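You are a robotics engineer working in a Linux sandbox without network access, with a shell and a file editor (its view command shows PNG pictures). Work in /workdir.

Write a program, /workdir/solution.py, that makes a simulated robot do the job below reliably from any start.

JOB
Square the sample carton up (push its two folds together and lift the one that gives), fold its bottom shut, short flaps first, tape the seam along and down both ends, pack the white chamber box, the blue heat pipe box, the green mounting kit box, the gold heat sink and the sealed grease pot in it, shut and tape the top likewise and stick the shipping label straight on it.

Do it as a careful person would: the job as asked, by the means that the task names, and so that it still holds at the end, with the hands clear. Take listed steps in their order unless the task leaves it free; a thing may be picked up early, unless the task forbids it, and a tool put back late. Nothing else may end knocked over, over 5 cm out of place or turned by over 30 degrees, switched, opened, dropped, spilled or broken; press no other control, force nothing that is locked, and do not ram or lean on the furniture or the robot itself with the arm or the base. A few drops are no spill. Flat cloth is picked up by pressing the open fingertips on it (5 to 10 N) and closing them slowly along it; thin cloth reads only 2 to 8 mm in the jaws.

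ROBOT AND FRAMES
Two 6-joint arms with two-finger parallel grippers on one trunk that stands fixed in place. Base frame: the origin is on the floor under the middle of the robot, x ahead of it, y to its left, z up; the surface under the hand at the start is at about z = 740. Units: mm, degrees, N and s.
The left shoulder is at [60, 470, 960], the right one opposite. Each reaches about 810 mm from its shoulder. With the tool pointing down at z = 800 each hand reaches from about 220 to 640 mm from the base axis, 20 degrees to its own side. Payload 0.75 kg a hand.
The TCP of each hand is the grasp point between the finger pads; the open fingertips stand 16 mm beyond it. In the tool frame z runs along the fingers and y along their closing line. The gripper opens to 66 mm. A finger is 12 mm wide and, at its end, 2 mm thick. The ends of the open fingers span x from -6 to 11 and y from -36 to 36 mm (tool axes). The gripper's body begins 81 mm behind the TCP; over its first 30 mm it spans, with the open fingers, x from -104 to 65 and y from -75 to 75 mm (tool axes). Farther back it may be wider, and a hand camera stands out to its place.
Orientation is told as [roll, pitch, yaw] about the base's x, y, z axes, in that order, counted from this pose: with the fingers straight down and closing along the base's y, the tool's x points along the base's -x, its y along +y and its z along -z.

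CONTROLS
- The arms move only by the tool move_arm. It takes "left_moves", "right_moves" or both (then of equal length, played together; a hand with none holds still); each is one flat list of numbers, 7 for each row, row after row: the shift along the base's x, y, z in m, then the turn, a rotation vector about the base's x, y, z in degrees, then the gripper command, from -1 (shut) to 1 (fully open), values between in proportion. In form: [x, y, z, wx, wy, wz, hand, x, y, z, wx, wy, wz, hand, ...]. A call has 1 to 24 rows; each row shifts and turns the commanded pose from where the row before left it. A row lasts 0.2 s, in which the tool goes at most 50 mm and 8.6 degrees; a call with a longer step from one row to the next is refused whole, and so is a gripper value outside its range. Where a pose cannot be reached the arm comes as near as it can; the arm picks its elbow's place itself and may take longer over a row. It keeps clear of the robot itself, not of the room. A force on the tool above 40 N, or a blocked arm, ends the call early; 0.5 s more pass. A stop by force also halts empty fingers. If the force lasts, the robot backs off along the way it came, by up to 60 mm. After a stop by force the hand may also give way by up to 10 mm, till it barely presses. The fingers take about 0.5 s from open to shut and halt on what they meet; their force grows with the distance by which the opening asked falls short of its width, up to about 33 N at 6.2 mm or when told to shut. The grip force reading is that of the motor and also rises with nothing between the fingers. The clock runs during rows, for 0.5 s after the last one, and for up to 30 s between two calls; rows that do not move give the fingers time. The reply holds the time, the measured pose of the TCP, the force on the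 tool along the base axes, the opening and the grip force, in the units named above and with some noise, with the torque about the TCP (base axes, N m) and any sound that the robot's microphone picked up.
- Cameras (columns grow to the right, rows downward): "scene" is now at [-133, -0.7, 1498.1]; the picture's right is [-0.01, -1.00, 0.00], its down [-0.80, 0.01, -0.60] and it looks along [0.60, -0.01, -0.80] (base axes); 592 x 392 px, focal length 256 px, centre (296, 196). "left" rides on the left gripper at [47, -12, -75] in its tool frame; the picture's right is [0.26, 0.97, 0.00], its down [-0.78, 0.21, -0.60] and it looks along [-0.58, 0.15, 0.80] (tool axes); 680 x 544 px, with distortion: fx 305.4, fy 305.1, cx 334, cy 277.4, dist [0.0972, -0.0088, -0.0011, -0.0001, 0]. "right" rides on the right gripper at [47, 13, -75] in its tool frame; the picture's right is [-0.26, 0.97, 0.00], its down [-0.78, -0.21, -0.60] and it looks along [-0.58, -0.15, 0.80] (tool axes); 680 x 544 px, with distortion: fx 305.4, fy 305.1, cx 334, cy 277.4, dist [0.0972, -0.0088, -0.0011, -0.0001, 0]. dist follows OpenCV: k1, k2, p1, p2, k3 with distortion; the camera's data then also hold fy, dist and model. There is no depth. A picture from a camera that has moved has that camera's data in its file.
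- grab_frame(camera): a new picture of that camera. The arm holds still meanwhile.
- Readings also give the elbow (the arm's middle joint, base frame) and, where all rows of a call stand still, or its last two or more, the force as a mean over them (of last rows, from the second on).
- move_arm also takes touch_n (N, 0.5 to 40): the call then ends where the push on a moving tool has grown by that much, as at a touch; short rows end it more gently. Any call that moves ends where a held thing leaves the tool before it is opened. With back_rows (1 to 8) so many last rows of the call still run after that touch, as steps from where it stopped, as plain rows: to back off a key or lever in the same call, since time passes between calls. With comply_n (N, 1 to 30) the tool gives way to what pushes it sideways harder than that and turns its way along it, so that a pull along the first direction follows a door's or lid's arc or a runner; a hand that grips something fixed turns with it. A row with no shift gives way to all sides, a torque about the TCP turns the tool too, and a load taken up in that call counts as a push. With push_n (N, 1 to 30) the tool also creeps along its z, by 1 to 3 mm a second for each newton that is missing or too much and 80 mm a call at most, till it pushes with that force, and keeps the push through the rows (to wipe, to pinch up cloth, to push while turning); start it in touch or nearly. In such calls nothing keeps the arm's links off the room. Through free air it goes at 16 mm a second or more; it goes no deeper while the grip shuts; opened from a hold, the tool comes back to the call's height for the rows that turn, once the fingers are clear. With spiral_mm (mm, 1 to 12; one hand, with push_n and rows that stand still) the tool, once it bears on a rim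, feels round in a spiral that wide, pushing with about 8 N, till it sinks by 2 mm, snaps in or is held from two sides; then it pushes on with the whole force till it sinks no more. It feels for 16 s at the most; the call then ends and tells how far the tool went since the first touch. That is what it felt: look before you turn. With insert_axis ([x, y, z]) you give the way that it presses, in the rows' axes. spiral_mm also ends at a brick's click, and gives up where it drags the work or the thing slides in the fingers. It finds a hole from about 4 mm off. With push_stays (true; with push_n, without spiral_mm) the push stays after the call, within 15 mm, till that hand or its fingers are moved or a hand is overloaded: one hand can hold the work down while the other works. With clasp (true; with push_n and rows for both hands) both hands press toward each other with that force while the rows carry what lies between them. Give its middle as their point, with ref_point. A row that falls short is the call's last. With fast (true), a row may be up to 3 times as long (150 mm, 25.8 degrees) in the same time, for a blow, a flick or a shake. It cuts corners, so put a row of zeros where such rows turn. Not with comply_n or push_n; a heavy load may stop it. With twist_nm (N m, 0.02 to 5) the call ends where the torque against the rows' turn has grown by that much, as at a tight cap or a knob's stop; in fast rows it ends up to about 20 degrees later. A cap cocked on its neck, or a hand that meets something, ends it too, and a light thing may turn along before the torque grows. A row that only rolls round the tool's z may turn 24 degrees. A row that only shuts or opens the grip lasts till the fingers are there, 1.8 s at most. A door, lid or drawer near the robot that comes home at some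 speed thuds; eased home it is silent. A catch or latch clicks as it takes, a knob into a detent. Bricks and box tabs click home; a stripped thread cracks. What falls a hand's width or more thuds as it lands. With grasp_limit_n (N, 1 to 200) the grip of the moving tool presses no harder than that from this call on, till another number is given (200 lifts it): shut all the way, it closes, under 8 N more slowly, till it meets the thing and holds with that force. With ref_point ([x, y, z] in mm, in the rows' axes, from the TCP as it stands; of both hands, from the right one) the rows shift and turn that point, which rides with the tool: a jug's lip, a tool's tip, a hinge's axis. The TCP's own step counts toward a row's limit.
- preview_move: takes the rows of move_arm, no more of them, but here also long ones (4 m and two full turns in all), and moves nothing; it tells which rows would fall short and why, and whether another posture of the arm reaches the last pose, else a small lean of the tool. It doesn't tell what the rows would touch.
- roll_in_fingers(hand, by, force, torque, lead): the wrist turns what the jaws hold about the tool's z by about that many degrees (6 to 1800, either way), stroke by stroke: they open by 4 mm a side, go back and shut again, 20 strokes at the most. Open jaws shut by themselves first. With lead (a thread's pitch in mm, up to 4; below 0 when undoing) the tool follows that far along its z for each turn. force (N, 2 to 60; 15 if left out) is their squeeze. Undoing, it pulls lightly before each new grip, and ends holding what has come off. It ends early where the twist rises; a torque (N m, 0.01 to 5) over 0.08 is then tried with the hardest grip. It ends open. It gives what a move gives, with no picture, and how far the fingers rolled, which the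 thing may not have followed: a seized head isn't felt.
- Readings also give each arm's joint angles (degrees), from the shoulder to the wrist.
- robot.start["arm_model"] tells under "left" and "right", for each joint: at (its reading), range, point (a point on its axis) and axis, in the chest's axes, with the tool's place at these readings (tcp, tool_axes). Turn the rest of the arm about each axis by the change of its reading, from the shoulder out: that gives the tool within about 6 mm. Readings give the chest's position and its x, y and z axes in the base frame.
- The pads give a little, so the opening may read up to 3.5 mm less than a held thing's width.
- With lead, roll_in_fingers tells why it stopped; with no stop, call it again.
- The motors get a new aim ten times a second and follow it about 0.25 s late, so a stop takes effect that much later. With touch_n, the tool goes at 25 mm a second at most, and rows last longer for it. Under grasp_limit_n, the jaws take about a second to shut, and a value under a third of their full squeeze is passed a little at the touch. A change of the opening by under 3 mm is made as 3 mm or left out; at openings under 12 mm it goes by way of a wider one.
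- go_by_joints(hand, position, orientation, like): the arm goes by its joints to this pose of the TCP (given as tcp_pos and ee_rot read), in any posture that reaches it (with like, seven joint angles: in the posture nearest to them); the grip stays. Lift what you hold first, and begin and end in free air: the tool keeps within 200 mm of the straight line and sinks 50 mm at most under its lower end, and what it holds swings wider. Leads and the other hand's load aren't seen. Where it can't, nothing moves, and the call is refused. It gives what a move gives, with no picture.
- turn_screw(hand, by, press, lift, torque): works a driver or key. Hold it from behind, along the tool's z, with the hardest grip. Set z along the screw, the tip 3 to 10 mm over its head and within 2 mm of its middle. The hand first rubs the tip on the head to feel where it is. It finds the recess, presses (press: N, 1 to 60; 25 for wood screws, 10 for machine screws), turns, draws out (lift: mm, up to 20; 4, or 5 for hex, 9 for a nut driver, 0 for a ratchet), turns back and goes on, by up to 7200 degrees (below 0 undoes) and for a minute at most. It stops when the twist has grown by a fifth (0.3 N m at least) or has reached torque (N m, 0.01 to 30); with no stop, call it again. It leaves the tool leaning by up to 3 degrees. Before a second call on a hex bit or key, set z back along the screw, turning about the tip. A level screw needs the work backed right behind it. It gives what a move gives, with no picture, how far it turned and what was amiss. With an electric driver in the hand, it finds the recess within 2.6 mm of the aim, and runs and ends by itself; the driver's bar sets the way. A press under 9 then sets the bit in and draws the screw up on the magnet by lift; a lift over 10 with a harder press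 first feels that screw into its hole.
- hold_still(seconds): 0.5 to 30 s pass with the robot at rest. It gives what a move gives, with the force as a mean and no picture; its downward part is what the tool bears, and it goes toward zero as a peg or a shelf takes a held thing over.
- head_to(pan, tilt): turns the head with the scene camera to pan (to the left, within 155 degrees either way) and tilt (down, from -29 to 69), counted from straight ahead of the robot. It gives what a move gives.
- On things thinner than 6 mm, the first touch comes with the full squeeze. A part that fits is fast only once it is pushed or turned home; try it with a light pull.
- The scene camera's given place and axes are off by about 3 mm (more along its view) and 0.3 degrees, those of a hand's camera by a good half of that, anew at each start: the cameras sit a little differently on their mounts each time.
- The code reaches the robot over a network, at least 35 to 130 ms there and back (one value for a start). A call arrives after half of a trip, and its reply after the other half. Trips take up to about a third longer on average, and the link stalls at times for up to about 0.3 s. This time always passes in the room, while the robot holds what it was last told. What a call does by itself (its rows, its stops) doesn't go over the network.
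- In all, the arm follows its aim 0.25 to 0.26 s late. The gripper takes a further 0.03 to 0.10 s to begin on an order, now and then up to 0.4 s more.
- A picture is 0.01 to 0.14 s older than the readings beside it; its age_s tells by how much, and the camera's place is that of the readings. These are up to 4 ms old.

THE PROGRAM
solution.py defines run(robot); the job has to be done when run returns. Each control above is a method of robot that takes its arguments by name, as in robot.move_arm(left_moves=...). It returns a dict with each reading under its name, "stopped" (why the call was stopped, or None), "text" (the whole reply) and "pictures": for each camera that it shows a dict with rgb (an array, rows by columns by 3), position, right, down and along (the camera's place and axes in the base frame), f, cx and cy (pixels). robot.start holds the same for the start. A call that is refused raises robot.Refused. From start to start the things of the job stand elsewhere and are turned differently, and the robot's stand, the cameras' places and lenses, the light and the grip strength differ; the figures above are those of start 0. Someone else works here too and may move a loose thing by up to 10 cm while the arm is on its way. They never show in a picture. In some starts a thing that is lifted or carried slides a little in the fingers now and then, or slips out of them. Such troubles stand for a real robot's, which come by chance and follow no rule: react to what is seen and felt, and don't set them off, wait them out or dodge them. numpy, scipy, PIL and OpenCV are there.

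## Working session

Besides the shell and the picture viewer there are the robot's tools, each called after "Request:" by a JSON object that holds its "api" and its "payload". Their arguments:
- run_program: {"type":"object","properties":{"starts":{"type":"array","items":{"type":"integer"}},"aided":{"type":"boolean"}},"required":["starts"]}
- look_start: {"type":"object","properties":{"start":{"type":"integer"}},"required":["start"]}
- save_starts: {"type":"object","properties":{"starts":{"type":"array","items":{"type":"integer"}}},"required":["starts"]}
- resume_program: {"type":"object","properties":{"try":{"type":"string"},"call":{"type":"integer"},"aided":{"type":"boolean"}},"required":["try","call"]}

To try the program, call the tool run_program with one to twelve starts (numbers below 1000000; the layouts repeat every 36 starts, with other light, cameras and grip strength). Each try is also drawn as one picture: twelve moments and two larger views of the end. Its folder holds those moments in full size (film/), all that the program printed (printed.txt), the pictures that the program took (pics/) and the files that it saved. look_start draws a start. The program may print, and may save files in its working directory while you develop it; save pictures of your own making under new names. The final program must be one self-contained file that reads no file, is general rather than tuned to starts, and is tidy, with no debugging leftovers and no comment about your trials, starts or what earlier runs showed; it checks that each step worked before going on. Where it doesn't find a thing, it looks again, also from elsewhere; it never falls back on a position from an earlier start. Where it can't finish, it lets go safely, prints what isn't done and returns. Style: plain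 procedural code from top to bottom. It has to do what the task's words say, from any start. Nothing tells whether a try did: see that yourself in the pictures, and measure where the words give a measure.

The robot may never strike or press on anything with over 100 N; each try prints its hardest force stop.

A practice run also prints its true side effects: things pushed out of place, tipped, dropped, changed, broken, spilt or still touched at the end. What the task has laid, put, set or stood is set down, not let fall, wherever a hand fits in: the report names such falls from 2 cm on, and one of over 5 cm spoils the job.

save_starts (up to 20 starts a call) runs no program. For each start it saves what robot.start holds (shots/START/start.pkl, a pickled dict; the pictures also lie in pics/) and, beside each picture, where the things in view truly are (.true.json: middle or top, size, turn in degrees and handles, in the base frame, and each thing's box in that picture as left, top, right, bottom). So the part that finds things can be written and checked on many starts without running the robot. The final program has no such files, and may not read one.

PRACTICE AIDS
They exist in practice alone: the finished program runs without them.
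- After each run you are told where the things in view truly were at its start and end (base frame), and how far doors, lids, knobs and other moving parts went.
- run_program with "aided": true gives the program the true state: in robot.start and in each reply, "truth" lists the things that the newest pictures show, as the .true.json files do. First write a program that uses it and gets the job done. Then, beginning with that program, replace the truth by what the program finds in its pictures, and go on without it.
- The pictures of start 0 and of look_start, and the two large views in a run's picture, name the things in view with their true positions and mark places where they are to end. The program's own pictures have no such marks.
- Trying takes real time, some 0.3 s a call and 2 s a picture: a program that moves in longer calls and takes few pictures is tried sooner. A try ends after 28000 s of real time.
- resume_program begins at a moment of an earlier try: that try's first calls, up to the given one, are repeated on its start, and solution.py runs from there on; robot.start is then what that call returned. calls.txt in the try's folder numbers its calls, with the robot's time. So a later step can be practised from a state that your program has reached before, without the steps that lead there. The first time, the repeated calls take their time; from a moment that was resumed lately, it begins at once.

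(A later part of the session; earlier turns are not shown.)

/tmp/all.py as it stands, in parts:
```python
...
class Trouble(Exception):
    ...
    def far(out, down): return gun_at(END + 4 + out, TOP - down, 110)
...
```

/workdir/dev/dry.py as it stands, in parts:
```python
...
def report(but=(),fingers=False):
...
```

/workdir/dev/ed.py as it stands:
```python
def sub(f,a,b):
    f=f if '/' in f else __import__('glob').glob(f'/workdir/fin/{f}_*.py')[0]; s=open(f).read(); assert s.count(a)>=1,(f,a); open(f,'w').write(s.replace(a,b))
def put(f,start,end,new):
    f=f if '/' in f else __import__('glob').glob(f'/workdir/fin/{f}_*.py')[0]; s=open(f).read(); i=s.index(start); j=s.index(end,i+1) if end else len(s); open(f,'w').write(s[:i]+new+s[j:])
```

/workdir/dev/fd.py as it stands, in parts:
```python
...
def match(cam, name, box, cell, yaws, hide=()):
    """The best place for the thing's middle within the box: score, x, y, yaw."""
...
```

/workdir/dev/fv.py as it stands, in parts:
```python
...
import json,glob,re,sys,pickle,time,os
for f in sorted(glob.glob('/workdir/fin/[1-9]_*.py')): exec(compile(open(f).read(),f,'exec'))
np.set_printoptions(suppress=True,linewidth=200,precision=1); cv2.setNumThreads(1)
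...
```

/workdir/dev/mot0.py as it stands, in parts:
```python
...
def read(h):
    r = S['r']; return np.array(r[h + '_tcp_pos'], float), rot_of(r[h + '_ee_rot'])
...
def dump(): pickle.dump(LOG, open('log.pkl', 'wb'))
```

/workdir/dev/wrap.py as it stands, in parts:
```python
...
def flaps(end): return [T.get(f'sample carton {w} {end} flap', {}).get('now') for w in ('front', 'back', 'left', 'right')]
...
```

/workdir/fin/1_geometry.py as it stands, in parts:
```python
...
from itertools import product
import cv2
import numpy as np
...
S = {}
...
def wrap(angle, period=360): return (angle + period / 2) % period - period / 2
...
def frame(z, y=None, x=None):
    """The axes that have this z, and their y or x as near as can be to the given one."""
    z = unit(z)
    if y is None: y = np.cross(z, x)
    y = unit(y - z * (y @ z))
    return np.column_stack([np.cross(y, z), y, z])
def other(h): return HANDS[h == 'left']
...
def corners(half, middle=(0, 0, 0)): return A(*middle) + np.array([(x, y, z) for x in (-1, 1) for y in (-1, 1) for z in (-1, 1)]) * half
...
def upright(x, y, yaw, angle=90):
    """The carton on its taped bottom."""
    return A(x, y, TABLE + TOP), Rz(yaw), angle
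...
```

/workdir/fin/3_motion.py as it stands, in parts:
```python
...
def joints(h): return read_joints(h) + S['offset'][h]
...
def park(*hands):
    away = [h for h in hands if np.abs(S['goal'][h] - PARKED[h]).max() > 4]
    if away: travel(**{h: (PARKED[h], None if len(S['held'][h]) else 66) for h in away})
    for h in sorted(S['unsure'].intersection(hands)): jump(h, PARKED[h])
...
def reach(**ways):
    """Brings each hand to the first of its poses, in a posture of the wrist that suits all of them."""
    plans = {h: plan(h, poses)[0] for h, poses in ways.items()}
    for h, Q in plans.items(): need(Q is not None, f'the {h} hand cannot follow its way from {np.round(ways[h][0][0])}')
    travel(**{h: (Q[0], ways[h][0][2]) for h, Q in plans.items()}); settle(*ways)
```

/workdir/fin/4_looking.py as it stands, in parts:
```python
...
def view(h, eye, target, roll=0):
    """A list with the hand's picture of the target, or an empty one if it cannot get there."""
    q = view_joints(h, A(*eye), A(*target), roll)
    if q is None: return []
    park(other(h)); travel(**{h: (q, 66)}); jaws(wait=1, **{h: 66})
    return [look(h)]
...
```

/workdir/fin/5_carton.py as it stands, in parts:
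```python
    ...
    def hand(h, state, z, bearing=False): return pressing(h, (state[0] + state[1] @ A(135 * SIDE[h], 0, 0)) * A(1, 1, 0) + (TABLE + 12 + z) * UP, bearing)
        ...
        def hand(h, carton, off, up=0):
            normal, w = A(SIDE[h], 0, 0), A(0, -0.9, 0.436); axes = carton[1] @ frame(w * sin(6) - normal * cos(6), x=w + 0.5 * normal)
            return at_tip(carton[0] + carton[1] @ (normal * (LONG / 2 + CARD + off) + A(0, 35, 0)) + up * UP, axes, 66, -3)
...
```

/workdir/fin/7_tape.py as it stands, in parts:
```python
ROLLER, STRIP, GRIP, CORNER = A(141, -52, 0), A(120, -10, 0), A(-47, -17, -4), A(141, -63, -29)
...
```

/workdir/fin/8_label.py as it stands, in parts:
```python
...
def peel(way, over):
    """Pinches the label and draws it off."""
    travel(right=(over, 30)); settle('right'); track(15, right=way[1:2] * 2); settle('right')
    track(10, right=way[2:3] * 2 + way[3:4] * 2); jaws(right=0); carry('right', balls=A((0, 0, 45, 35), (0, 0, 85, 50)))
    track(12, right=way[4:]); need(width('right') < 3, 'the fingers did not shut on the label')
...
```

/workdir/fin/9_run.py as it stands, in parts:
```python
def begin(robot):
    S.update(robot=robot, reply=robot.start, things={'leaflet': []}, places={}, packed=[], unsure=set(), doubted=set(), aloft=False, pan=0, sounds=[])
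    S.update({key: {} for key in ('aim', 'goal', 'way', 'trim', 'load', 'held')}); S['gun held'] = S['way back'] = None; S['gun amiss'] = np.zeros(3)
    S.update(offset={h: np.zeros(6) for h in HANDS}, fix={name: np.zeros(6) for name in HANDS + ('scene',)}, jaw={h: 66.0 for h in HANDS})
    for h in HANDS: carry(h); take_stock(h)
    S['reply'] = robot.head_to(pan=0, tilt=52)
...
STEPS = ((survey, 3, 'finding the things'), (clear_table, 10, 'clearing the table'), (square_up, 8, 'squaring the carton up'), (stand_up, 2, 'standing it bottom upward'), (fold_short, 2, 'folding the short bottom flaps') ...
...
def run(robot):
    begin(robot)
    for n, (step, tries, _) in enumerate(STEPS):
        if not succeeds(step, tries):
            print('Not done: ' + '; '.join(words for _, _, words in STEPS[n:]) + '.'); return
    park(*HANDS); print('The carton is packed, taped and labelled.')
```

```bash
cd /workdir; cat fin/5_carton.py fin/6_goods.py
```

```text
def between(keys, step=30):
    """States of the carton, in small steps through the given ones."""
    states = keys[:1]
    for a, b in zip(keys, keys[1:]):
        turn = turn_of(b[1] @ a[1].T); n = int(max(np.linalg.norm(b[0] - a[0]) / step, (np.linalg.norm(turn) + abs(b[2] - a[2])) / 6.5)) + 1
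        states += [(a[0] + (b[0] - a[0]) * t, turn_by(turn * t) @ a[1], a[2] + (b[2] - a[2]) * t) for t in np.arange(1, n + 1) / n]
    return states
def carton_near(place, by, turn):
    p, R, _ = S['carton']
    return np.linalg.norm(p[:2] - place[:2]) < by and abs(wrap(yaw_of(R) - place[2])) < turn
def rim_of(carton):
    """Points round the flat carton's edge."""
    spots = [(x, 0, z) for x in range(-205, 206, 41) for z in (-137, 137)] + [(x, 0, z) for x in (-205, 205) for z in (-90, -45, 0, 45, 90)]
    return carton[0] + A(*spots) @ carton[1].T
def drag_way():
    """States of the flat carton on the way to where it is opened that keeps it clearest of the gun and the feeder."""
    start = A(*S['carton'][0][:2], yaw_of(S['carton'][1])); end = S['flat at']; fixed = S['things']['gun'] + S['things']['label'] + S['things']['leaflet']
    ways = [between([lying(*start), lying(*start + (end - start) * A(shift, shift, turn)), lying(*end)], 20) for shift, turn in ((0.5, 0.5), (0.9, 0.3), (0.3, 0.9))]
    return max(ways, key=lambda way: min(25, box_gap(np.array([rim_of(state) for state in way[1:]]), fixed).min()))
def place_flat():
    """Drags the flat carton under two fingertips to where both hands can open it."""
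    see_carton(lying)
    if S['carton'][2] > 8 or carton_near(S['flat at'], 14, 4): return
    way = drag_way()
    def hand(h, state, z, bearing=False): return pressing(h, (state[0] + state[1] @ A(135 * SIDE[h], 0, 0)) * A(1, 1, 0) + (TABLE + 12 + z) * UP, bearing)
    reach(**{h: [hand(h, way[0], 55)] + [hand(h, state, 0, True) for state in way] for h in HANDS})
    go(step=20, wait=1, **{h: hand(h, way[0], 20) for h in HANDS}); settle(*HANDS); top = touch(**{h: hand(h, way[0], 0) for h in HANDS})
    track(20, **{h: [hand(h, state, top[h], True) for state in way + way[-1:]] + [hand(h, way[-1], z) for z in (5, 20, 60)] for h in HANDS})
    see_carton(lying, near=S['flat at'])
    need(carton_near(S['flat at'], 25, 7), 'the flat carton did not come along')
def square_up():
    """The left hand backs one fold while the right pushes the other, lifts it, and bends the walls past square."""
    place_flat(); p, R, start = S['carton']
    if start > 75: return
    e = R[:, 0]; a = np.cross(UP, e); c = p * A(1, 1, 0) + TABLE * UP - 20 * a + 85 * (1 - cos(start)) * e; floor = np.zeros(3)
    def backing(out, z, tilt=18): return at_tip(c - (205 + out) * e + z * UP, leaning(-e, tilt), 50, -3)
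    def fork(tip, tilt=25, gap=40):
        axes = frame(-e * sin(tilt) - UP * cos(tilt), x=-a)
        return at_tip(tip + floor, axes, gap, y=np.sign(axes[:, 1] @ e) * gap / 2)
    def beside(out, z): return fork(c + (205 + out) * e + z * UP)
    def arc(t, up=0, wider=0):
        fold = c + (35 - np.interp(t, (30, 70), (0, 5)) + WIDE * cos(t)) * e + (4 + WIDE * sin(t)) * UP
        press = 3 * (e * sin(t) - UP * cos(t)) - 12 * (e * cos(max(t, 62)) + UP * sin(max(t, 62)))
        squeeze = np.interp(t, (9, 25, 50, 70), (22, 13, 2, 0)) * unit(c - 205 * e - fold)
        tip = fold + press * np.interp(t, (10, 35), (0, 1)) + squeeze + up * UP
        return fork(tip, np.interp(t, (20, 60, 100, 160), (25, 40, 40, np.interp(p[1], (0, 45), (10, 30)))), np.interp(t, (60, 84), (40, 16)) + wider)
    def backed_at(t): return backing(np.interp(t, (30, 50, 88), (-5, -3, 2)), np.interp(t, (30, 88), (4, 13)), np.interp(t, (24, 88), (18, 44)))
    def span():
        (left, L), (right, M) = (fk(h, joints(h)) for h in HANDS)
        return np.linalg.norm(right + M @ A(0, 20 * np.sign(M[:, 1] @ e), 16) - left - 16 * L[:, 2])
    def crack_open():
        reach(right=[beside(14, 70), arc(88), arc(138)], left=[backing(12, 70)]); go(step=20, wait=1, right=beside(14, 22), left=backing(12, 18)); settle(*HANDS)
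        floor[2] = 2 + touch(right=beside(14, 2))['right']
        go(step=7, wait=1, right=beside(12, 9), left=backing(12, 2)); S['trim']['right'][2] -= 0.6 * lag('right')[2]
        S['trim']['left'][2] += np.clip((push('left') - 9) / 6, 0, 3)
        for _ in range(4):
            go(step=6, right=beside(-19, 9), left=backing(-5, 3)); miss = lag('right')[2] + 2.5
            if abs(miss) < 2: break
            go(step=7, wait=1, right=beside(12, 9), left=backing(2, 3)); S['trim']['right'][2] -= 0.8 * miss
        flat = span(); track(right=[arc(t) for t in (3.5, 5, 7, 9, 12)]); track(right=[arc(t) for t in (15, 19, 24)])
        track(right=[arc(t) for t in (30, 36)], left=[backed_at(t) for t in (30, 36)])
        if span() < flat - 7: return 36
        track(20, right=[arc(t) for t in (30, 24, 18, 12, 7)] + [beside(-10, 9), beside(14, 10)]); go(left=backing(12, 4))
        raise Trouble('the flat carton did not give')
    if start < 8: start = crack_open()
    else:
        ways = {'right': [shifted(arc(start), v) for v in (45 * e + 45 * UP, 35 * e + 10 * UP, 0)], 'left': [shifted(backed_at(start), v) for v in (60 * UP - 25 * e, 8 * UP - 20 * e, 0)]}
        reach(**ways); track(15, **ways)
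    angles = [t for t in (30, 36, 42, 48, 54, 60, 66, 72, 78, 84, 88) if t > start]
    track(right=[arc(t) for t in angles], left=[backed_at(t) for t in angles])
    track(left=[shifted(goal('left'), up * UP - out * e) for out, up in ((8, 3), (18, 14), (35, 40), (60, 80), (85, 120), (110, 160), (140, 190))])
    track(right=[arc(t) for t in [*np.linspace(88, 139, 10)[1:]] + [139] * 15])
    track(right=[arc(t, 2) for t in np.linspace(139, 104, 7)[1:]] + [arc(t, up, 14) for t, up in ((98, 6), (93, 11), (88, 20), (85, 40), (85, 75))])
    middle = c - 85 * e + 20 * a; note_carton(lying(middle[0], middle[1], yaw_of(R), 90)); see_carton(lying)
    need(75 < S['carton'][2] < 108, 'the carton did not stay open')
def clasp(ways, lifted):
    """Both hands close on the carton (first three poses), carry it to just over the table, land it, and draw off (last three)."""
    reach(**ways); go(wait=1, **{h: way[1] for h, way in ways.items()}); settle(*HANDS)
    go(step=7, wait=1, **{h: way[2] for h, way in ways.items()}); S['aloft'] = True
    track(**{h: way[3:-3] + way[-4:-3] for h, way in ways.items()}); down = land(27, *HANDS); S['aloft'] = False; note_carton(lifted)
    track(**{h: dense([shifted(pose, (3 - down) * UP) for pose in way[-3:]]) for h, way in ways.items()})
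def stand_up():
    """Clasps the tube by its short walls and stands it bottom upward."""
    if S['carton'][1][2, 2] < 0.5:
        see_carton(lying); p, R, _ = S['carton']; end = standing(*S['fold at'])
        halfway = A(*(p + end[0])[:2] / 2, TABLE + 182), Rz((yaw_of(R) + S['fold at'][2]) / 2) @ Rx(45), 90
        way = between([(p, R, 90), (p + 40 * UP, R, 90), halfway] + [standing(*S['fold at'], up=up) for up in (26, 16, 10)])
        def hand(h, carton, off, up=0):
            normal, w = A(SIDE[h], 0, 0), A(0, -0.9, 0.436); axes = carton[1] @ frame(w * sin(6) - normal * cos(6), x=w + 0.5 * normal)
            return at_tip(carton[0] + carton[1] @ (normal * (LONG / 2 + CARD + off) + A(0, 35, 0)) + up * UP, axes, 66, -3)
        clasp({h: [hand(h, way[0], 40, 70), hand(h, way[0], 22)] + [hand(h, state, -9.5) for state in way] + [hand(h, way[-1], *off) for off in ((6, 0), (25, 0), (45, 60))] for h in HANDS}, end)
    see_carton(standing)
def hinge_of(carton, wall):
    """The middle of the hinge of a wall's upper flap, and its axes: along the hinge, inward, and out of the tube."""
    p, R, angle = carton; middle, axes, half = carton_boards(angle)[3 * wall]
    return p + R @ (middle + half[2] * UP), R @ axes
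def on_flap(wall, fold, radius, off=0):
    """A point off the outer face of a wall's upper flap when that is folded in so far."""
    hinge, axes = hinge_of(S['carton'], wall); inward, out = axes[:, 1], axes[:, 2]
    return hinge + radius * (out * cos(fold) + inward * sin(fold)) + (CARD / 2 + off) * (out * sin(fold) - inward * cos(fold))
def long_wall(h): return 1 - int(SIDE[h])
def short_wall(h): return 2 - int(SIDE[h])
def fold_short():
    """Bends both short flaps far down, each in turn a little farther, so that they spring back to level."""
    def hand(h, fold, off=0):
        tip = on_flap(short_wall(h), fold, np.interp(fold, (0, 90, 120, 160), (58, 47, 47, 55)), off)
        return at_tip(tip, leaning(SIDE[h] * S['carton'][1][:, 0], np.interp(fold, (0, 80, 125, 160), (52, 40, 36, 8))), 0, np.interp(fold, (35, 60), (-3, 8)))
    ways = {h: [shifted(hand(h, 0, 25), 50 * UP), hand(h, 0, 25), hand(h, 0, 8)] + [hand(h, fold) for fold in np.linspace(8, 153, 15)] for h in HANDS}
    reach(**ways); track(**{h: dense(way) for h, way in ways.items()}); missed = max(np.linalg.norm(lag(h)) for h in HANDS)
    for by in (-7, 4): go(step=7, **{h: shifted(way[-1], by * S['carton'][1][:, 0]) for h, way in ways.items()}); rest(3.5)
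    track(**{h: [hand(h, fold) for fold in np.linspace(153, 75, 7)[1:]] + [backed(hand(h, 75), by) for by in (30, 70)] for h in HANDS})
    see_carton(standing, 0, 88)
    need(missed < 20, 'the short flaps did not go down')
def steer():
    """Takes the standing carton by its long flaps and turns it so that its seam suits the hand that tapes."""
    see_carton(standing, 0, 88); p, R, angle = S['carton']
    if carton_near(S['tape at'], 15, 5): return
    way = between([S['carton'], (p + 10 * UP, R, angle), standing(*S['tape at'], up=10), standing(*S['tape at'], up=-1)]); ways = {}
    def pinch(h, carton):
        hinge, axes = hinge_of(carton, long_wall(h))
        return hinge + axes @ A(25, 0, FLAP - 11), frame(-axes @ A(sin(42), 0, cos(42)), x=axes[:, 0]), None
    for h in HANDS:
        held = [pinch(h, state) for state in way]
        ways[h] = [shifted(backed(held[0], 15), 42 * UP, 56)] + held + [shifted(held[-1], 48 * UP, 56)]
    reach(**ways); go(step=15, wait=1, **{h: poses[1] for h, poses in ways.items()}); jaws(left=0, right=0)
    track(**{h: poses[2:-1] + poses[-2:-1] for h, poses in ways.items()}); note_carton(way[-1], (0, 0), (88, 88))
    jaws(left=56, right=56); go(step=20, **{h: poses[-1] for h, poses in ways.items()})
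    see_carton(standing, 0, 88)
    need(carton_near(S['tape at'], 25, 8), 'the carton did not turn with the hands')
def long_hand(h, fold, off=0, along=0):
    """The hand that pushes its long flap inward."""
    _, R, _ = S['carton']; tip = on_flap(long_wall(h), fold, np.interp(fold, (0, 90), (58, 50)), off) + along * R[:, 0]
    return at_tip(tip, leaning(-SIDE[h] * R[:, 1], np.interp(fold, (0, 90), (48, 42)) - 8 * SIDE[h]), 0, np.interp(fold, (35, 60), (-3, 8)))
def release_long(posture, along):
    """Holds the long flaps down till their creases have set, lets them rise, and checks that they stay over the short ones."""
    rest(4)
    track(**{h: [long_hand(h, fold, 0, along[h]) for fold in (80, 65, 50, 40)] + [backed(long_hand(h, 40, 0, along[h]), by) for by in (25, 50)] for h in HANDS})
    note_carton(S['carton'], (52, 52), (88, 88))
    need(see_carton(posture, 52, 88).min() > 35, 'the long flaps did not fold')
def fold_long():
    ways = {h: [shifted(long_hand(h, 0, 25), 50 * UP), long_hand(h, 0, 25), long_hand(h, 0, 8)] + [long_hand(h, fold) for fold in np.linspace(8, 97, 10)] for h in HANDS}
    reach(**ways); track(**{h: dense(way) for h, way in ways.items()})
    release_long(standing, {'left': 0, 'right': 0})
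def turn_over():
    """Clasps the long walls, turns the carton end over end and stands it on its taped bottom."""
    if S['carton'][0][2] > TABLE + FLAP:
        see_carton(standing, 90, 90); p, R, _ = S['carton']; end = upright(*S['pack at']); low = end[0][2]
        def hand(h, share, z, off=-8.5):
            normal, w = A(0, -SIDE[h], 0), Ry(210) @ UP; lean = np.interp(share, (0, 1), (-12, 20))
            C = Rz(yaw_of(R) + wrap(S['pack at'][2] - yaw_of(R)) * share) @ Ry(-180 * share); middle = A(*(p + (end[0] - p) * share)[:2], z)
            return at_tip(middle + C @ (normal * (WIDE / 2 + CARD / 2 + off) - 18 * UP), C @ frame(-normal * cos(lean) - w * sin(lean), x=-w), 66, np.interp(share, (0.2, 0.55), (-3, 8)))
        rising = [(0, p[2] + z) for z in (0, 25, 50)] + [(share, TABLE + 200) for share in np.linspace(0.02, 0.9, 21)]
        sinking = [(0.94, low + 125), (0.97, low + 95)] + [(1, low + z) for z in (65, 40, 26, 18)] + [(1, low + 18, 6), (1, low + 23, 25), (1, low + 145, 45)]
        clasp({h: [shifted(hand(h, 0, p[2], 40), 90 * UP), hand(h, 0, p[2], 22)] + [hand(h, *state) for state in rising + sinking] for h in HANDS}, end)
    see_carton(upright)
def fold_out():
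    """Bends the long top flaps outward, which makes room for the hands."""
    def hand(h, fold, radius, off=0): return at_tip(on_flap(long_wall(h), fold, radius, -CARD - off), leaning(-SIDE[h] * S['carton'][1][:, 1], 30), 0, 8)
    bent = [(fold, np.interp(fold, (-85, 0), (52, 62)), np.interp(fold, (-35, 0), (0, 14))) for fold in np.linspace(0, -86, 10)]
    ways = {h: [shifted(hand(h, 0, 64, 30), 55 * UP), hand(h, 0, 64, 30)] + [hand(h, *state) for state in bent] for h in HANDS}
    reach(**ways); track(25, **{h: dense(way) for h, way in ways.items()}); rest(4)
    track(**{h: [hand(h, fold, 55) for fold in (-70, -55, -40)] + [shifted(hand(h, -30, 60), z * UP) for z in (15, 50)] for h in HANDS})
    note_carton(S['carton'], (-46, -46))
    need(see_carton(upright, -46).max() < -25, 'the long flaps did not stay out')
def shut_top():
    """Folds the short flaps, holds both with the left hand's open fingers, and folds the long ones over them."""
    see_carton(upright, -44); p, R, _ = S['carton']; e, a = R[:, 0], R[:, 1]; along = {'left': -25, 'right': 65}
    def short(h, fold, off=0):
        lean = UP - SIDE[h] * 0.42 * a + SIDE[h] * e * np.interp(fold, (0, 70), (0.3, 0.3 if h == 'right' else 0))
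        tip = on_flap(short_wall(h), fold, np.interp(fold, (0, 90), (60, 52 if h == 'right' else 62)), off + np.interp(fold, (0, 70), (3, 0)))
        return at_tip(tip - SIDE[h] * 38 * a, frame(-lean, x=-SIDE[h] * a), 0)
    def wedge(x, z, jaw=66): return at_tip(p + R @ A(x, 38, HALF[1] + z), short('left', 90)[1], jaw)
    ways = {h: [shifted(short(h, 0, 22), 55 * UP), short(h, 0, 22)] + [short(h, fold) for fold in np.linspace(0, 105 + 5 * SIDE[h], 12)] for h in HANDS}
    reach(**ways); track(25, **{h: dense(way) for h, way in ways.items()})
    track(12, left=[wedge(-42, -9, 30)] + [wedge(x, z) for x, z in ((-24, -9), (-10, -12), (0, -15), (0, -22), (0, -22))])
    track(25, right=[shifted(short('right', 90), R @ A(*by)) for by in ((0, 0, 0), (15, -15, 30), (20, -60, 85))])
    for h in ('right', 'left'):
        way = [backed(long_hand(h, -62, 10, along[h]), 70), long_hand(h, -62, 10, along[h])] + [long_hand(h, fold, 0, along[h]) for fold in np.linspace(-52, 94, 14)]
        track(30, **{h: dense([shifted(goal(h), 0, 0), shifted(way[0], 35 * UP), way[0]])}); settle(h); track(30, **{h: dense(way)})
        if h == 'right': track(20, left=[wedge(0, 10), wedge(0, 50, 0), shifted(wedge(0, 90, 0), 40 * a)])
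    release_long(upright, along)
SLOTS = {'white': (-38, -26, 0, 90), 'gold': (38, -40, 0, 90), 'green': (38, 40, 0, -90), 'pot': (-38, 55, 0, -90), 'blue': (0, -12, 30, 0)}
FLOOR = TABLE + 2 * CARD
def turned(box, by): return box[0], box[1] @ Rz(by), box[2]
def hold_on(box, lean, jaw):
    """The hand that grips a box across its width and leans along its length."""
    middle, R, half = box
    return at_tip(middle + (half[2] - 17 + 0.1 * abs(lean)) * UP - 6 * sin(lean) * R[:, 0], R @ Ry(lean) @ DOWN, jaw)
def pick_way(box, lean, jaw=66):
    grip = hold_on(box, lean, jaw)
    return [shifted(backed(grip, 25), 55 * UP), shifted(backed(grip, 8), 18 * UP), grip]
def put_way(box, lean, carton=None):
    """The poses that set a held box down there, on the table or in the carton."""
    grip = hold_on(box, lean, 0); above = [60 * UP]
    if carton:
        e = carton[1][:, 0]; inward = -0.5 * e * (e @ (box[0] - carton[0])); over = FLOOR + 2 * HALF[0] + FLAP + 15 - box[0][2] + box[2][2]
        above = [inward + over * UP, inward + 52 * UP, 40 * UP]
    return [shifted(grip, by) for by in above + [15 * UP, 0]]
def ease_of(h, poses, boxes):
    """How freely the hand follows the poses, or None if it cannot."""
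    Q = [ik(h, pose, margin=4) for pose in poses]
    knuckles = np.array([p + corners(A(20, jaw / 2 + 24, 0), (0, 0, -30)) @ R.T for p, R, jaw in poses])
    if any(q is None for q in Q) or box_gap(knuckles, ROOM['robot']).min() < 9: return None
    Q = np.array(Q); room = min(Q[:, 2].min() - 24, Q[:, 4].min() - 12)
    if room < 0 or np.abs(np.diff(Q, axis=0)).max() > 50: return None
    return min(room, 15) + 2 * min(clearance(h, Q, boxes, 66, False).min(), 12)
def finger_spots(box): return box[0] + np.outer((-1, 1), box[1][:, 1]) * min(36, box[2][1] + 14)
def neighbours(name): return [box for thing in SIZES if thing != name and thing in S['places'] for box in S['things'][thing]] + ROOM['robot']
def best_move(name, box, targets, boxes, carton=None, hands=HANDS):
    """The freest way to bring a thing to one of the targets (cost, box): score, hand, grip's turn, lean, target."""
    skews = (0,) if carton or name == 'white' else (0, -10, 10)
    grips = [(turn, 0) for turn in range(0, 360, 20)] if name == 'pot' else [(turn + skew, abs(skew)) for turn in (0, 180) for skew in skews]
    grips = [(turn, cost + 3 * max(0, 12 - box_gap(finger_spots(turned(box, turn)), neighbours(name)).min())) for turn, cost in grips]
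    least = min(cost for _, cost in grips); best = (-99,)
    targets = [(cost + spin * (0 if carton is None else max(0, abs(SLOTS[name][1]) - 28) * 0.8), turned(target, 180 * spin)) for cost, target in targets for spin in (0, 1)]
    for h in hands:
        for lean in range(-55, 56, 5):
            picks = [(ease_of(h, pick_way(turned(box, turn), lean), boxes), turn, cost) for turn, cost in grips]
            here, turn = max([(ease - cost + least, turn) for ease, turn, cost in picks if ease is not None], default=(-99, 0))
            for cost, target in targets if here > -60 else ():
                there = ease_of(h, put_way(target, lean, carton), boxes)
                if there is None: continue
                score = min(here, there) + 0.2 * (here + there) - 0.15 * abs(lean) - cost
                if score > best[0]: best = score, h, turn, lean, target
    return best
def move_into(name, box, carton, hands=HANDS):
    """The best move that packs a thing from there."""
    x, y, z, turn = SLOTS[name]; half = SIZES[name] / 2
    slot = carton[0] * A(1, 1, 0) + carton[1] @ A(x, y, FLOOR + z + half[2]), carton[1] @ Rz(turn), half
    return best_move(name, box, [(0, slot)], obstacles('carton', *SIZES) + shape(carton, (-72, -72), (-12, -12)), carton, hands)
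def footprint(box):
    middle, R, half = box
    return middle + A(*[(x, y, 0) for x in np.linspace(-1, 1, 7) for y in (-1, 0, 1)]) * half @ R.T
def free_spots(name, region, keep_out):
    """Boxes for a thing within the region that lie well on the table, outside keep_out, with room for fingers all round."""
    others = neighbours(name); fingers = np.vstack([finger_spots(box) for box in others]); spots = []
    for x, y, _ in level_grid(0, region, 25).reshape(-1, 3):
        for yaw in range(0, 180, 180 if name == 'pot' else 30):
            spot = solid(name, x, y, yaw); foot = footprint(spot)
            if foot[:, 0].min() < S['near edge'] + 15 or foot[:, 1].max() > S['left edge'] - 15 or box_gap(foot, keep_out).min() < 8: continue
            room = min(box_gap(foot, others).min() - 8, box_gap(finger_spots(spot), others).min() - 4, box_gap(fingers, [spot]).min() - 4)
            if room > 8: spots.append((spot, room))
    return spots
def pick_ease(h, box, boxes, leans=range(-55, 56, 5)): return max(ease_of(h, pick_way(turned(box, turn), lean), boxes) or 0 for turn in (0, 180) for lean in leans)
def drawing_way(name):
    """The hand and its poses that slide a thing, under a fingertip, towards where the nearer arm works best."""
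    middle, R, half = box = S['things'][name][0]; h = min(HANDS, key=lambda h: np.linalg.norm(middle - shoulder(h)))
    inward = unit(A(340, -400 * SIDE[h], middle[2]) - middle); others = obstacles('table', name); now = box_gap(footprint(box), others).min()
    shifts = sorted((far * Rz(turn) @ inward for far in (40, 60, 80, 100) for turn in range(-70, 71, 10)), key=lambda by: -by @ inward)
    shifts = [by for by in shifts if box_gap(footprint(box) + np.outer((0.3, 0.65, 1), by)[:, None], others).min() > min(15, now - 1)]
    for along, spin, by in product((0, 0.7, -0.7), (0, 50, -50, 95, -95, 140, -140), shifts[:1] + shifts[2::4]):
        spot = middle + along * (half[0] - half[1]) * R[:, 0] + half[2] * UP
        poses = [pressing(h, spot + share * by + z * UP, z == 0, spin) for share, z in ((0, 60), (0, 12), (0, 0), (1, 0), (1, 12), (1, 60))]
        if (ease_of(h, poses, others) or 0) > 16: return h, poses
    raise Trouble(f'no hand can move the {name} thing')
def draw_nearer(name):
    h, poses = drawing_way(name)
    park(other(h)); reach(**{h: poses}); track(15, **{h: dense(poses)}); forget(name)
def move_aside(name, keep_out):
    """The best move to where a thing can wait and be packed from; failing that, to where the left hand can take it over."""
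    box = S['things'][name][0]; boxes = obstacles(*SIZES); solids = grown(obstacles('table', *SIZES), 14); move = (-99,)
    for h, region, corner in (('left', (260, 660, 170, 620), A(340, 470, TABLE)), ('right', (290, 640, -380, -100), A(500, -220, TABLE))):
        if move[0] > 15 or best_move(name, box, [(0, box)], boxes, hands=[h])[0] < -20: continue
        spots = [(0.01 * np.linalg.norm(spot[0] - box[0]) + 0.04 * np.linalg.norm(spot[0] - corner) - 0.15 * min(room, 25), spot) for spot, room in free_spots(name, region, solids + keep_out)]
        spots.sort(key=lambda pair: pair[0]); waiting = []
        for cost, spot in spots[:60:3] + spots[60::9]:
            if len(waiting) < 10 and move_into(name, spot, upright(*S['pack at']), [h])[0] > 12: waiting.append((cost - spots[0][0], spot))
        move = max(move, best_move(name, box, waiting, boxes, hands=[h]), key=lambda move: move[0])
    if move[0] < 0:
        spots = [spot for spot, _ in free_spots(name, (290, 560, -300, 260), solids) if np.linalg.norm(spot[0] - box[0]) > 40 and pick_ease('left', spot, boxes, (-25, 0, 25)) > 28]
        spots = sorted(spots, key=lambda spot: np.linalg.norm(spot[0] - shoulder('right')))[:40:2]
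        move = max(move, best_move(name, box, [(8, spot) for spot in spots], boxes), key=lambda move: move[0])
    return move
def set_aside(name, keep_out):
    move = move_aside(name, keep_out)
    if move[0] < -10: return draw_nearer(name)
    move_good(name, *move[1:]); note(name, (*move[4][0][:2], yaw_of(move[4][1])))
def set_down(h, way, jaw):
    """Lowers the held thing along the way till it stands, lets go and comes back up."""
    track(30, **{h: dense(way[:-1]) + way[-2:-1]}); settle(h); track(10, **{h: [shifted(way[-1], 7 * UP)] * 2}); land(15, h)
    carry(h); S['way back'] = None; jaws(**{h: jaw}); track(30, **{h: dense([shifted(pose, 0, jaw) for pose in [goal(h), *way[-2::-1]]])})
def move_good(name, h, turn, lean, target, carton=None):
    """Picks a thing up, after a last look from just above it, and sets it down at the target."""
    size = SIZES[name]; planned = turned(S['things'][name][0], turn); skew = 0 if name == 'pot' else wrap(turn, 180); jaw = min(66, size[1] + 22 + abs(skew))
    park(other(h)); travel(**{h: (ik(h, pick_way(planned, lean)[0]), 66)}); close_look(h, name)
    box = S['things'][name][0]; change = 0 if name == 'pot' else wrap(yaw_of(box[1]) + turn - yaw_of(planned[1]), 180)
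    need(np.linalg.norm(box[0] - planned[0]) < 25 and abs(change) < 20, f'the {name} thing has been moved')
    box = box[0], planned[1] @ Rz(change), box[2]; _, close, grip = pick_way(box, lean, jaw); forget(name)
    settle(h); track(25, **{h: [close] * 2}); settle(h); need(send({h: [(solve(h, grip), jaw)] * 2}, 7) is None, 'the fingers met something'); jaws(**{h: 0})
    need(abs(width(h) - size[1] + 0.5) < 4, f'the grip missed the {name} thing')
    middle, along = grip[1].T @ (box[0] - grip[0]), grip[1].T @ box[1][:, 0]; ends = np.linspace(-1, 1, int(size[0] / size[1]) + 2) * (size[0] - 0.6 * size[1]) / 2
    carry(h, middle, 0.1, A(*[(*middle + x * along, size[1] / 2) for x in ends])); S['way back'] = h, put_way(box, lean)
    amiss = target[1][:, 0] * (box[1][:, 0] @ lag(h)); way = [shifted(pose, amiss) for pose in put_way(target, lean, carton)]
    track(25, **{h: [shifted(grip, z * UP, 0) for z in (30, 65)]}); travel(**{h: (ik(h, way[0]), 0)})
    need(width(h) > size[1] - 6, f'the {name} thing slipped out')
    need(carton or not strayed(look('scene')), 'something on the table has been moved')
    set_down(h, way, min(66, size[1] + 12))
def strayed(scene):
    """Forgets the goods whose places the picture shows to be empty, and tells whether there were any. Each is doubted only once."""
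    gone = []
    for name in [name for name in SIZES if name in S['places'] and name not in S['doubted']]:
        box = S['things'][name][0]; top = footprint(box) + box[2][2] * UP; pixels = project(scene, top); hide = screens(name)
        if pixels.min() < 8 or np.any(pixels > A(*scene['rgb'].shape[1::-1]) - 8): continue
        if first_hit(grown(hide + scene['blind'], 8), scene['p'], top - scene['p']).min() < 1: continue
        if locate([scene], name, hide, S['places'][name], 12)[1] < {'white': 0.45, 'pot': 0.42, 'gold': 0.15}.get(name, 0.33): gone.append(name)
    for name in gone: forget(name); S['doubted'].add(name)
    return bool(gone)
def know(names):
    """Seeks those of the things whose places are not known."""
    if all(name in S['places'] for name in names): return
    scene = overview(); strayed(scene); seek([name for name in names if name not in S['places']], [scene])
def work_space():
    """Boxes round all that the carton and the hands sweep over the table before the packing."""
    x, y, _ = S['flat at']
    return [block((100, -330, 0), (x + 170, 195, 999)), block((x - 160, y, 0), (x + 160, y + 235, 999)), block((x - 75, y, 0), (x + 30, y + 345, 999))]
def clear_table():
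    """Sets aside every good that is in the carton's way, and those that will be awkward to reach once it stands."""
    for _ in range(12):
        know(SIZES); keep_out = work_space() + [(p, Rz(yaw_of(R)), A(212, 144, 99)) for p, R, _ in drag_way()[1:]]
        names = [name for name in SIZES if box_gap(footprint(S['things'][name][0]), keep_out).min() < 0]
        names = names or [name for name in SIZES if move_into(name, S['things'][name][0], upright(*S['pack at']))[0] < 0 and move_aside(name, keep_out)[0] > 0]
        if names: set_aside(max(names, key=lambda name: S['places'][name][1]), keep_out)
        elif not strayed(overview()): return
    raise Trouble('the table could not be cleared')
def pack():
    """Lays four goods side by side in the carton and the long blue box across them."""
    for name in SLOTS:
        for _ in range(4):
            if name in S['packed']: break
            know([thing for thing in SLOTS if thing not in S['packed']]); move = move_into(name, S['things'][name][0], S['carton'])
            if move[0] < -5: set_aside(name, []); continue
            move_good(name, *move[1:], S['carton']); S['packed'].append(name)
        need(name in S['packed'], f'the {name} thing could not be brought to the carton')
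```

```bash
cd /workdir; cat > dev/tidy.py <<'E'
"""fin/*.py -> one tidy file"""
import ast, io, tokenize, glob, re, sys, textwrap, keyword
exec(open('/workdir/dev/docs.py').read())
WIDTH = 100
OPEN, CLOSE = '([{', ')]}'
def toks(text):
    out = []; pos = 0; T = [t for t in tokenize.generate_tokens(io.StringIO(text).readline) if t.string.strip() or t.type == tokenize.FSTRING_MIDDLE]; i = 0
    while i < len(T):
        t = T[i]; a, b = t.start[1], t.end[1]
        if t.type == tokenize.FSTRING_START:
            while T[i].type != tokenize.FSTRING_END: i += 1
            b = T[i].end[1]
        out.append((text[pos:a], text[a:b])); pos = b; i += 1
    return out
def join(T): return ''.join(a + b for a, b in T).strip()
def top(T):
    d = 0
    for i, (_, s) in enumerate(T):
        if s in CLOSE and len(s) == 1: d -= 1
        if d == 0: yield i, s
        if s in OPEN and len(s) == 1: d += 1
def delims(T):
    out = []; skip = None; comp = False
    for i, s in top(T):
        if skip:
            if s == skip: skip = None
            continue
        prev = T[i - 1][1] if i else None
        binary = prev is not None and (prev in (')', ']', '}') or (re.match(r'[\w\'"]', prev) and (not keyword.iskeyword(prev) or prev in ('None', 'True', 'False'))))
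        if s == 'lambda': skip = ':'
        elif s == 'for': comp = True; skip = 'in'; out.append((20, i))
        elif s == 'if': out.append((20 if comp else 16, i))
        elif s == 'else': out.append((16, i))
        elif s == ',': out.append((18, i + 1))
        elif s == 'or': out.append((14, i))
        elif s == 'and': out.append((13, i))
        elif s in ('<', '>', '<=', '>=', '==', '!='): out.append((10, i))
        elif s == '|': out.append((9, i))
        elif s == '&': out.append((7, i))
        elif s in '+-' and binary: out.append((5, i))
        elif s in ('*', '/', '@', '%', '//') and binary: out.append((4, i))
    return [(p, i) for p, i in out if 0 < i < len(T)]
def fits(T, n): return n + len(join(T)) <= WIDTH
def pairs(T):
    marks = [(i, s) for i, s in top(T) if len(s) == 1 and s in OPEN + CLOSE]
    return [(a[0], b[0]) for a, b in zip(marks[::2], marks[1::2]) if b[0] > a[0] + 1]
def bracket(T, n, first=0, inner=False):
    options = [(a, b) for a, b in pairs(T) if a >= first and fits(T[:a + 1], n) and not (a and T[a][1] == '[' and re.match(r'[\w)\]]', T[a - 1][1]) and not keyword.iskeyword(T[a - 1][1]) and len(join(T[a:b])) < 40)]
    if not options: return None
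    a, b = max(options, key=lambda p: len(join(T[p[0]:p[1]])))
    tail = [' ' * n + join(T[b:])]
    return [' ' * n + join(T[:a + 1])] + inside(T[a + 1:b], n + 4) + tail
def inside(T, n):
    if fits(T, n): return [' ' * n + join(T)]
    D = delims(T); best = max((p for p, _ in D), default=0)
    if best <= 10 or any(s == ':' for _, s in top(T)) and best < 18:
        lines = bracket(T, n)
        if lines and (not D or len(lines[-1].strip()) < 14 and len(lines[0].strip()) < 45 or any(s == ':' for _, s in top(T))): return lines
    if not D: return [' ' * n + join(T)]
    cuts = [0] + [i for p, i in D if p == best] + [len(T)]; pieces = [T[a:b] for a, b in zip(cuts, cuts[1:])]
    fill = best not in (20, 16) and max(len(join(p)) for p in pieces) <= (28 if best == 18 else 60); lines = []; row = []
    for piece in pieces:
        if row and not (fill and fits(row + piece, n)): lines += inside(row, n); row = []
        row = row + piece
    return lines + inside(row, n)
def logical(text, n):
    T = toks(text)
    if fits(T, n): return [' ' * n + text]
    word = T[0][1]; end = len(T) - (T[-1][1] == ':')
    if word in ('return', 'if', 'elif', 'while'): start = 1
    elif word == 'for': start = next(i for i, s in top(T) if s == 'in') + 1
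    else: start = max([i + 1 for i, s in top(T) if s in ('=', '+=', '-=', '*=', '/=')], default=0)
    D = delims(T[start:end]) if word != 'def' else []
    lines = bracket(T, n, start)
    if lines and (not D or not fits(T[start:end], n + 4) and max(p for p, _ in D) <= 5 and len(lines[-1].strip()) < 12 and len(D) < 3): return lines
    assert start, text
    return [' ' * n + join(T[:start]) + ' ('] + inside(T[start:end], n + 4) + [' ' * n + ')' + join(T[end:])]
def doc(text, n):
    paragraphs = [' '.join(p.split()) for p in text.strip().split('\n\n')]
    if len(paragraphs) == 1 and n + len(paragraphs[0]) + 6 <= WIDTH: return [' ' * n + f'"""{paragraphs[0]}"""']
    lines = []
    for i, p in enumerate(paragraphs): lines += [''] * bool(i) + textwrap.wrap('"""' * (i == 0) + p, WIDTH, initial_indent=' ' * n, subsequent_indent=' ' * n)
    return lines + [' ' * n + '"""']
def remark(text, n): return textwrap.wrap(text, WIDTH, initial_indent=' ' * n + '# ', subsequent_indent=' ' * n + '# ')
def module(src):
    rows = src.split('\n'); used = set()
    def seg(node): return ast.get_source_segment(src, node)
    def block(body, n, owner=None):
        out = []; last = None
        for k, s in enumerate(body):
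            is_def = isinstance(s, (ast.FunctionDef, ast.ClassDef)); gap = (2 if n == 0 else 1) * bool(is_def or isinstance(last, (ast.FunctionDef, ast.ClassDef))); note = None
            if n == 0 and isinstance(s, ast.Assign): note = NOTES.pop(seg(s.targets[0]), None)
            elif owner:
                for key in list(NOTES):
                    if isinstance(key, tuple) and key[0] == owner and seg(s).startswith(key[1]): note = NOTES.pop(key)
            if note: gap = max(gap, 1)
            if n == 0 and isinstance(last, (ast.Import, ast.ImportFrom)) and seg(s) in ('import cv2',): gap = 1
            if out: out += [''] * gap
            if note: out += remark(note, n)
            out += statement(s, n, owner); last = s
        return out
    def statement(s, n, owner, word='if'):
        if isinstance(s, ast.Expr) and isinstance(s.value, ast.Constant): return doc(s.value.value, n)
        if isinstance(s, ast.FunctionDef):
            head = rows[s.lineno - 1][s.col_offset:]; T = toks(head if s.body[0].lineno > s.lineno else rows[s.lineno - 1][s.col_offset:s.body[0].col_offset])
            name = s.name if n == 0 else f'{owner}.{s.name}'; body = list(s.body)
            if name in DOCS:
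                assert not ast.get_docstring(s), name
                text = doc(DOCS.pop(name), n + 4); return logical(join(T), n) + text + [''] * isinstance(body[0], ast.FunctionDef) + block(body, n + 4, name)
            if n == 0 and not ast.get_docstring(s): BARE.append(name)
            return logical(join(T), n) + block(body, n + 4, name)
        if isinstance(s, ast.ClassDef): return [rows[s.lineno - 1]] + block(s.body, n + 4)
        if isinstance(s, ast.If):
            out = logical(f'{word} {seg(s.test)}:', n) + block(s.body, n + 4, owner)
            if len(s.orelse) == 1 and isinstance(s.orelse[0], ast.If): return out + statement(s.orelse[0], n, owner, 'elif')
            return out + ([' ' * n + 'else:'] + block(s.orelse, n + 4, owner) if s.orelse else [])
        if isinstance(s, (ast.For, ast.While)):
            assert not s.orelse
            return logical(f'for {seg(s.target)} in {seg(s.iter)}:' if isinstance(s, ast.For) else f'while {seg(s.test)}:', n) + block(s.body, n + 4, owner)
        if isinstance(s, ast.Try):
            assert not s.orelse and not s.finalbody
            out = [' ' * n + 'try:'] + block(s.body, n + 4, owner)
            for h in s.handlers: out += logical(f'except {seg(h.type)} as {h.name}:', n) + block(h.body, n + 4, owner)
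            return out
        return logical(seg(s), n)
    return block(ast.parse(src).body, 0)
def renamed(src):
    src = re.sub(r'(?<![\w\'".])A\(', 'vec(', src)
    return re.sub(r'(?<![\w\'"])S(?=\[|\.| = )', 'STATE', src)
def bare(src):
    tree = ast.parse(src)
    for node in ast.walk(tree):
        if isinstance(node, (ast.Module, ast.FunctionDef)) and ast.get_docstring(node): node.body = node.body[1:]
    return ast.dump(tree)
BARE = []; out = HEADER.strip('\n').split('\n') + ['']; whole = ''
for i, f in enumerate(sorted(glob.glob('/workdir/fin/[1-9]_*.py'))):
    src = renamed(open(f).read()); whole += src; lines = module(src)
    if i: out += ['', '', '# ' + '-' * (WIDTH - 2), '# ' + SECTIONS[i], '# ' + '-' * (WIDTH - 2), ''] + [''] * lines[0].startswith('def ')
    out += lines
text = '\n'.join(out) + '\n'; assert bare(text) == bare(whole); open(sys.argv[1], 'w').write(text)
print(len(out), 'lines; too long:', [i + 1 for i, l in enumerate(out) if len(l) > WIDTH], '; unused:', list(DOCS), list(NOTES), '; bare:', ' '.join(BARE))
E
cat > dev/docs.py <<'E'
HEADER = '''
"""Squares a sample carton up, tapes its bottom, packs it, tapes its top and labels it.

STEPS, at the end of this file, lists the steps in their order. Each step looks before it acts and
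checks its result; after a failure the hands let go and the step is begun anew.

Lengths are in mm and angles in degrees, in the base frame unless said otherwise.
  h       a hand, 'left' or 'right'
  q, Q    an arm's six joint angles, and rows of them
  p, R    a place, and axes as the columns of a matrix
  pose    (place, axes, jaw opening or None) of a hand
  box     (middle, axes, half sizes)
  carton  (middle, axes, angle between its walls)
  place   (x, y, yaw) of a thing on the table
"""
'''
SECTIONS = ['', 'Finding things in pictures', 'Moving the arms', 'Looking, and keeping track of the table', 'Opening, folding and turning the carton', 'Moving and packing the goods', 'Taping', 'The label', 'The job']
NOTES = {
'HANDS': "The robot: its hands, the axes of a hand that points down, and the ranges of an arm's joints.",
'TABLE': "The table's height, and the carton: length and width, thickness of the card, depth of a flap, half the height of each wall, and how far its top and its ends lie from its middle.",
'STATE': 'All that is known about the robot and the table; begin() fills it.',
'SIZES': 'The sizes of the goods, and the part of the table on which things are sought.',
'PARKED': "Joint angles that keep an arm out of the scene camera's view.",
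'HAND_BALLS': "Balls (x, y, z, radius), in the tool's frame, that cover a hand and one of its fingers.",
'ROOM': 'What stands fixed.',
'LOOKOUTS': 'From where the table is searched: hand, place of its camera, and the spot that it looks at.',
'SLOTS': "Where the goods go, in their order: x and y in the carton, height over its floor, and yaw.",
'ROLLER, STRIP, GRIP, CORNER': "Points in the gun's frame: its roller, the tape that runs to it, where it is gripped, and the corner over which it is rolled upright.",
'GUN_BALLS': 'Balls that cover the gun, and how it should hang in the fingers (see gun_in_tool).',
'STEPS': 'Each step, how often it may be tried, and its name for the report.',
('square_up', 'if start < 8'): 'Get the fold between the fingers, also if the carton is partly open already.',
('square_up', 'angles = '): 'Raise the walls, take the left hand away, and bend them past square so that they stay.',
('square_up', 'middle = '): 'See whether they do.',
('square_up.crack_open', 'for _ in range(4)'): 'Push the folds together, with the right fingertip at the height of the card.',
('square_up.crack_open', 'flat = '): 'Lift the fold; if it gives, the hands come closer to each other.',
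('shut_top', 'ways = '): 'The short flaps.',
('shut_top', "for h in ('right', 'left')"): 'The long flaps; the left hand leaves the short ones once the first lies on them.',
('move_good', 'park('): 'Look from just above.',
('move_good', 'box = box[0]'): 'Grip.',
('move_good', 'middle, along = '): 'Lift, carry and set down.',
('take_gun', "STATE['squeeze']"): 'Roll it upright and lift it.',
('up_far_end', 'x, low = '): 'Feel for the wall, wind the gun up against it, and roll upward.',
('down_near_end', 'z -= 0.3'): 'Roll down the wall, watching how far the roller really gets.',
('down_near_end', 'for rise in'): 'Cut, and come away.',
('stick_label', 'peel('): 'The right hand fetches the label and lays it down.',
('stick_label', 'reach('): 'The left hand presses its free part on, so that the right can let go, and then all of it.',
}
DOCS = {
'need': 'Fails the step unless the condition holds.', 'vec': 'An array of these numbers or rows.', 'wrap': 'The angle, brought within half a period of zero.',
'turn_by': 'The matrix of a rotation vector.', 'turn_of': 'The rotation vector of a matrix.', 'rpy_of': "A hand's axes as the robot's roll, pitch and yaw.",
'fk': "The tool's place and axes at joint angles q.", 'block': 'The upright box between two corners.', 'placed': 'Boxes that are given in the frame p, R, in the base frame.',
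'ring': 'Points on a level circle.', 'shape': 'The boxes of a carton whose upper long and short flaps are folded in so far.',
'rays': 'The directions in which the camera sees these pixels.', 'sample': "An image's values at these pixels.", 'level_grid': 'Points over the rectangle (x from, x to, y from, y to) at height z.',
'mark_points': 'Where the marks are, and which way their edges run.',
'mirrored': "The signs that turn an arm's readings into the model's angles, and back.", 'joints': 'The joint angles as read, corrected by their offsets.', 'push': 'The upward force on the hand.', 'goal': 'Where the hand was last sent.',
'solve': "Joint angles for a pose, in the wrist's present posture.", 'line': 'n poses on the straight way from a to b.', 'rows_for': 'How many steps of that length lead from pose a to pose b.', 'dense': 'The poses with others between them, at most a step apart.',
'jaws': 'Sets the jaws to these openings and gives them some rows to get there.', 'backed': 'The pose, drawn back along the fingers.', 'turns': 'The matrices of many turns about one axis.',
'arms_gap': 'The gap between two sets of balls, for each row.', 'obstacles': 'The boxes of all that is known, but for the named things.', 'clearance': 'How far the arm stays from the boxes, for each row of joint angles.',
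'travel_alone': 'Brings one hand to these joint angles, turning its wrist over on the way if need be.', 'park': "Takes the hands out of the scene camera's view.",
'note': 'Notes where a thing is.', 'note_carton': 'Notes where the carton is and how far its upper flaps are folded in.',
'carton_near': 'Whether the carton is within that distance and turn of a place.', 'long_wall': "The number of the long wall on this hand's side.", 'short_wall': "The number of the short wall on this hand's side.", 'fold_long': 'Folds both long bottom flaps over the short ones.',
'pick_way': 'The poses that lead down to the grip on a box.', 'finger_spots': 'Where the open fingers stand beside a box.', 'neighbours': 'The boxes that could be in the way of the fingers that take this good.', 'footprint': 'Points spread over a box, at half its height.',
'pick_ease': 'How freely this hand can take a box, at best.', 'draw_nearer': 'Slides a good that cannot be gripped where it lies closer to a hand.', 'set_aside': 'Puts a good where it can wait, outside the boxes keep_out.',
'carry_gun': 'Notes how the gun hangs in the right hand, and how much of its weight that bears.', 'take_gun': 'Picks the lying tape gun up by its handle.', 'roller_lag': "How far the roller is from where it was sent, along the carton's axes.", 'put_gun': 'Lays the gun back where it was.',
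'roll': 'Leads the gun through states, as gun_at takes them.', 'tape_seam': 'Tapes the seam that lies uppermost, along and down both ends, and looks that the tape is there.',
'stick_label': "Sticks the label on a long top flap, in line with the carton's edges.", 'begin': 'Fills the state and turns the head to the table.', 'draw_back': 'Shifts a hand that is at work, if it can go there.', 'run': 'Does the steps in their order, and tells what is left if one cannot be done.',
'square_up.backing': "The left hand, its fingertips so far outside the carton's left fold.", 'square_up.fork': 'The right hand, with its outer fingertip at tip.', 'square_up.arc': 'The right hand on the rising fold, when the walls make the angle t.', 'square_up.span': "The distance between the two hands' fingertips.",
}
E
grep -n "rot_of\|AREA\|vec\b" fin/*.py | cut -c1-80; python3 - <<'E'
exec(open('/workdir/dev/ed.py').read())
s=open('/workdir/fin/1_geometry.py').read()
import re,glob
allsrc=''.join(open(f).read() for f in sorted(glob.glob('/workdir/fin/[1-9]_*.py')))
for name in re.findall(r'def (\w+)\(',allsrc)+re.findall(r'^([A-Z_]+) =',allsrc,re.M):
    if len(re.findall(r'\b'+name+r'\b',allsrc))<2: print('unused',name)
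E
python3 dev/tidy.py /tmp/final.py
```

```text
fin/1_geometry.py:31:def turn_of(R): return np.degrees(Rotation.from_matrix(R).a
fin/1_geometry.py:33:def rot_of(rpy): return Rotation.from_euler('xyz', rpy, deg
fin/2_vision.py:2:AREA = (190, 770, -640, 620)
fin/2_vision.py:187:            mask = cv2.resize(fine, (2 * n + 1,) * 2, interp
fin/2_vision.py:204:    rough = peaks(AREA if near is None else around(near, by)
fin/2_vision.py:217:        return labels == 1 + np.append(stats[1:, cv2.CC_STAT
unused rot_of
3354 lines; too long: [1926] ; unused: [] [] ; bare: unit cos sin Rx Ry Rz yaw_of rot_of other shoulder grown corners read_joints width rest shifted forget turned tape_bottom tape_top
```

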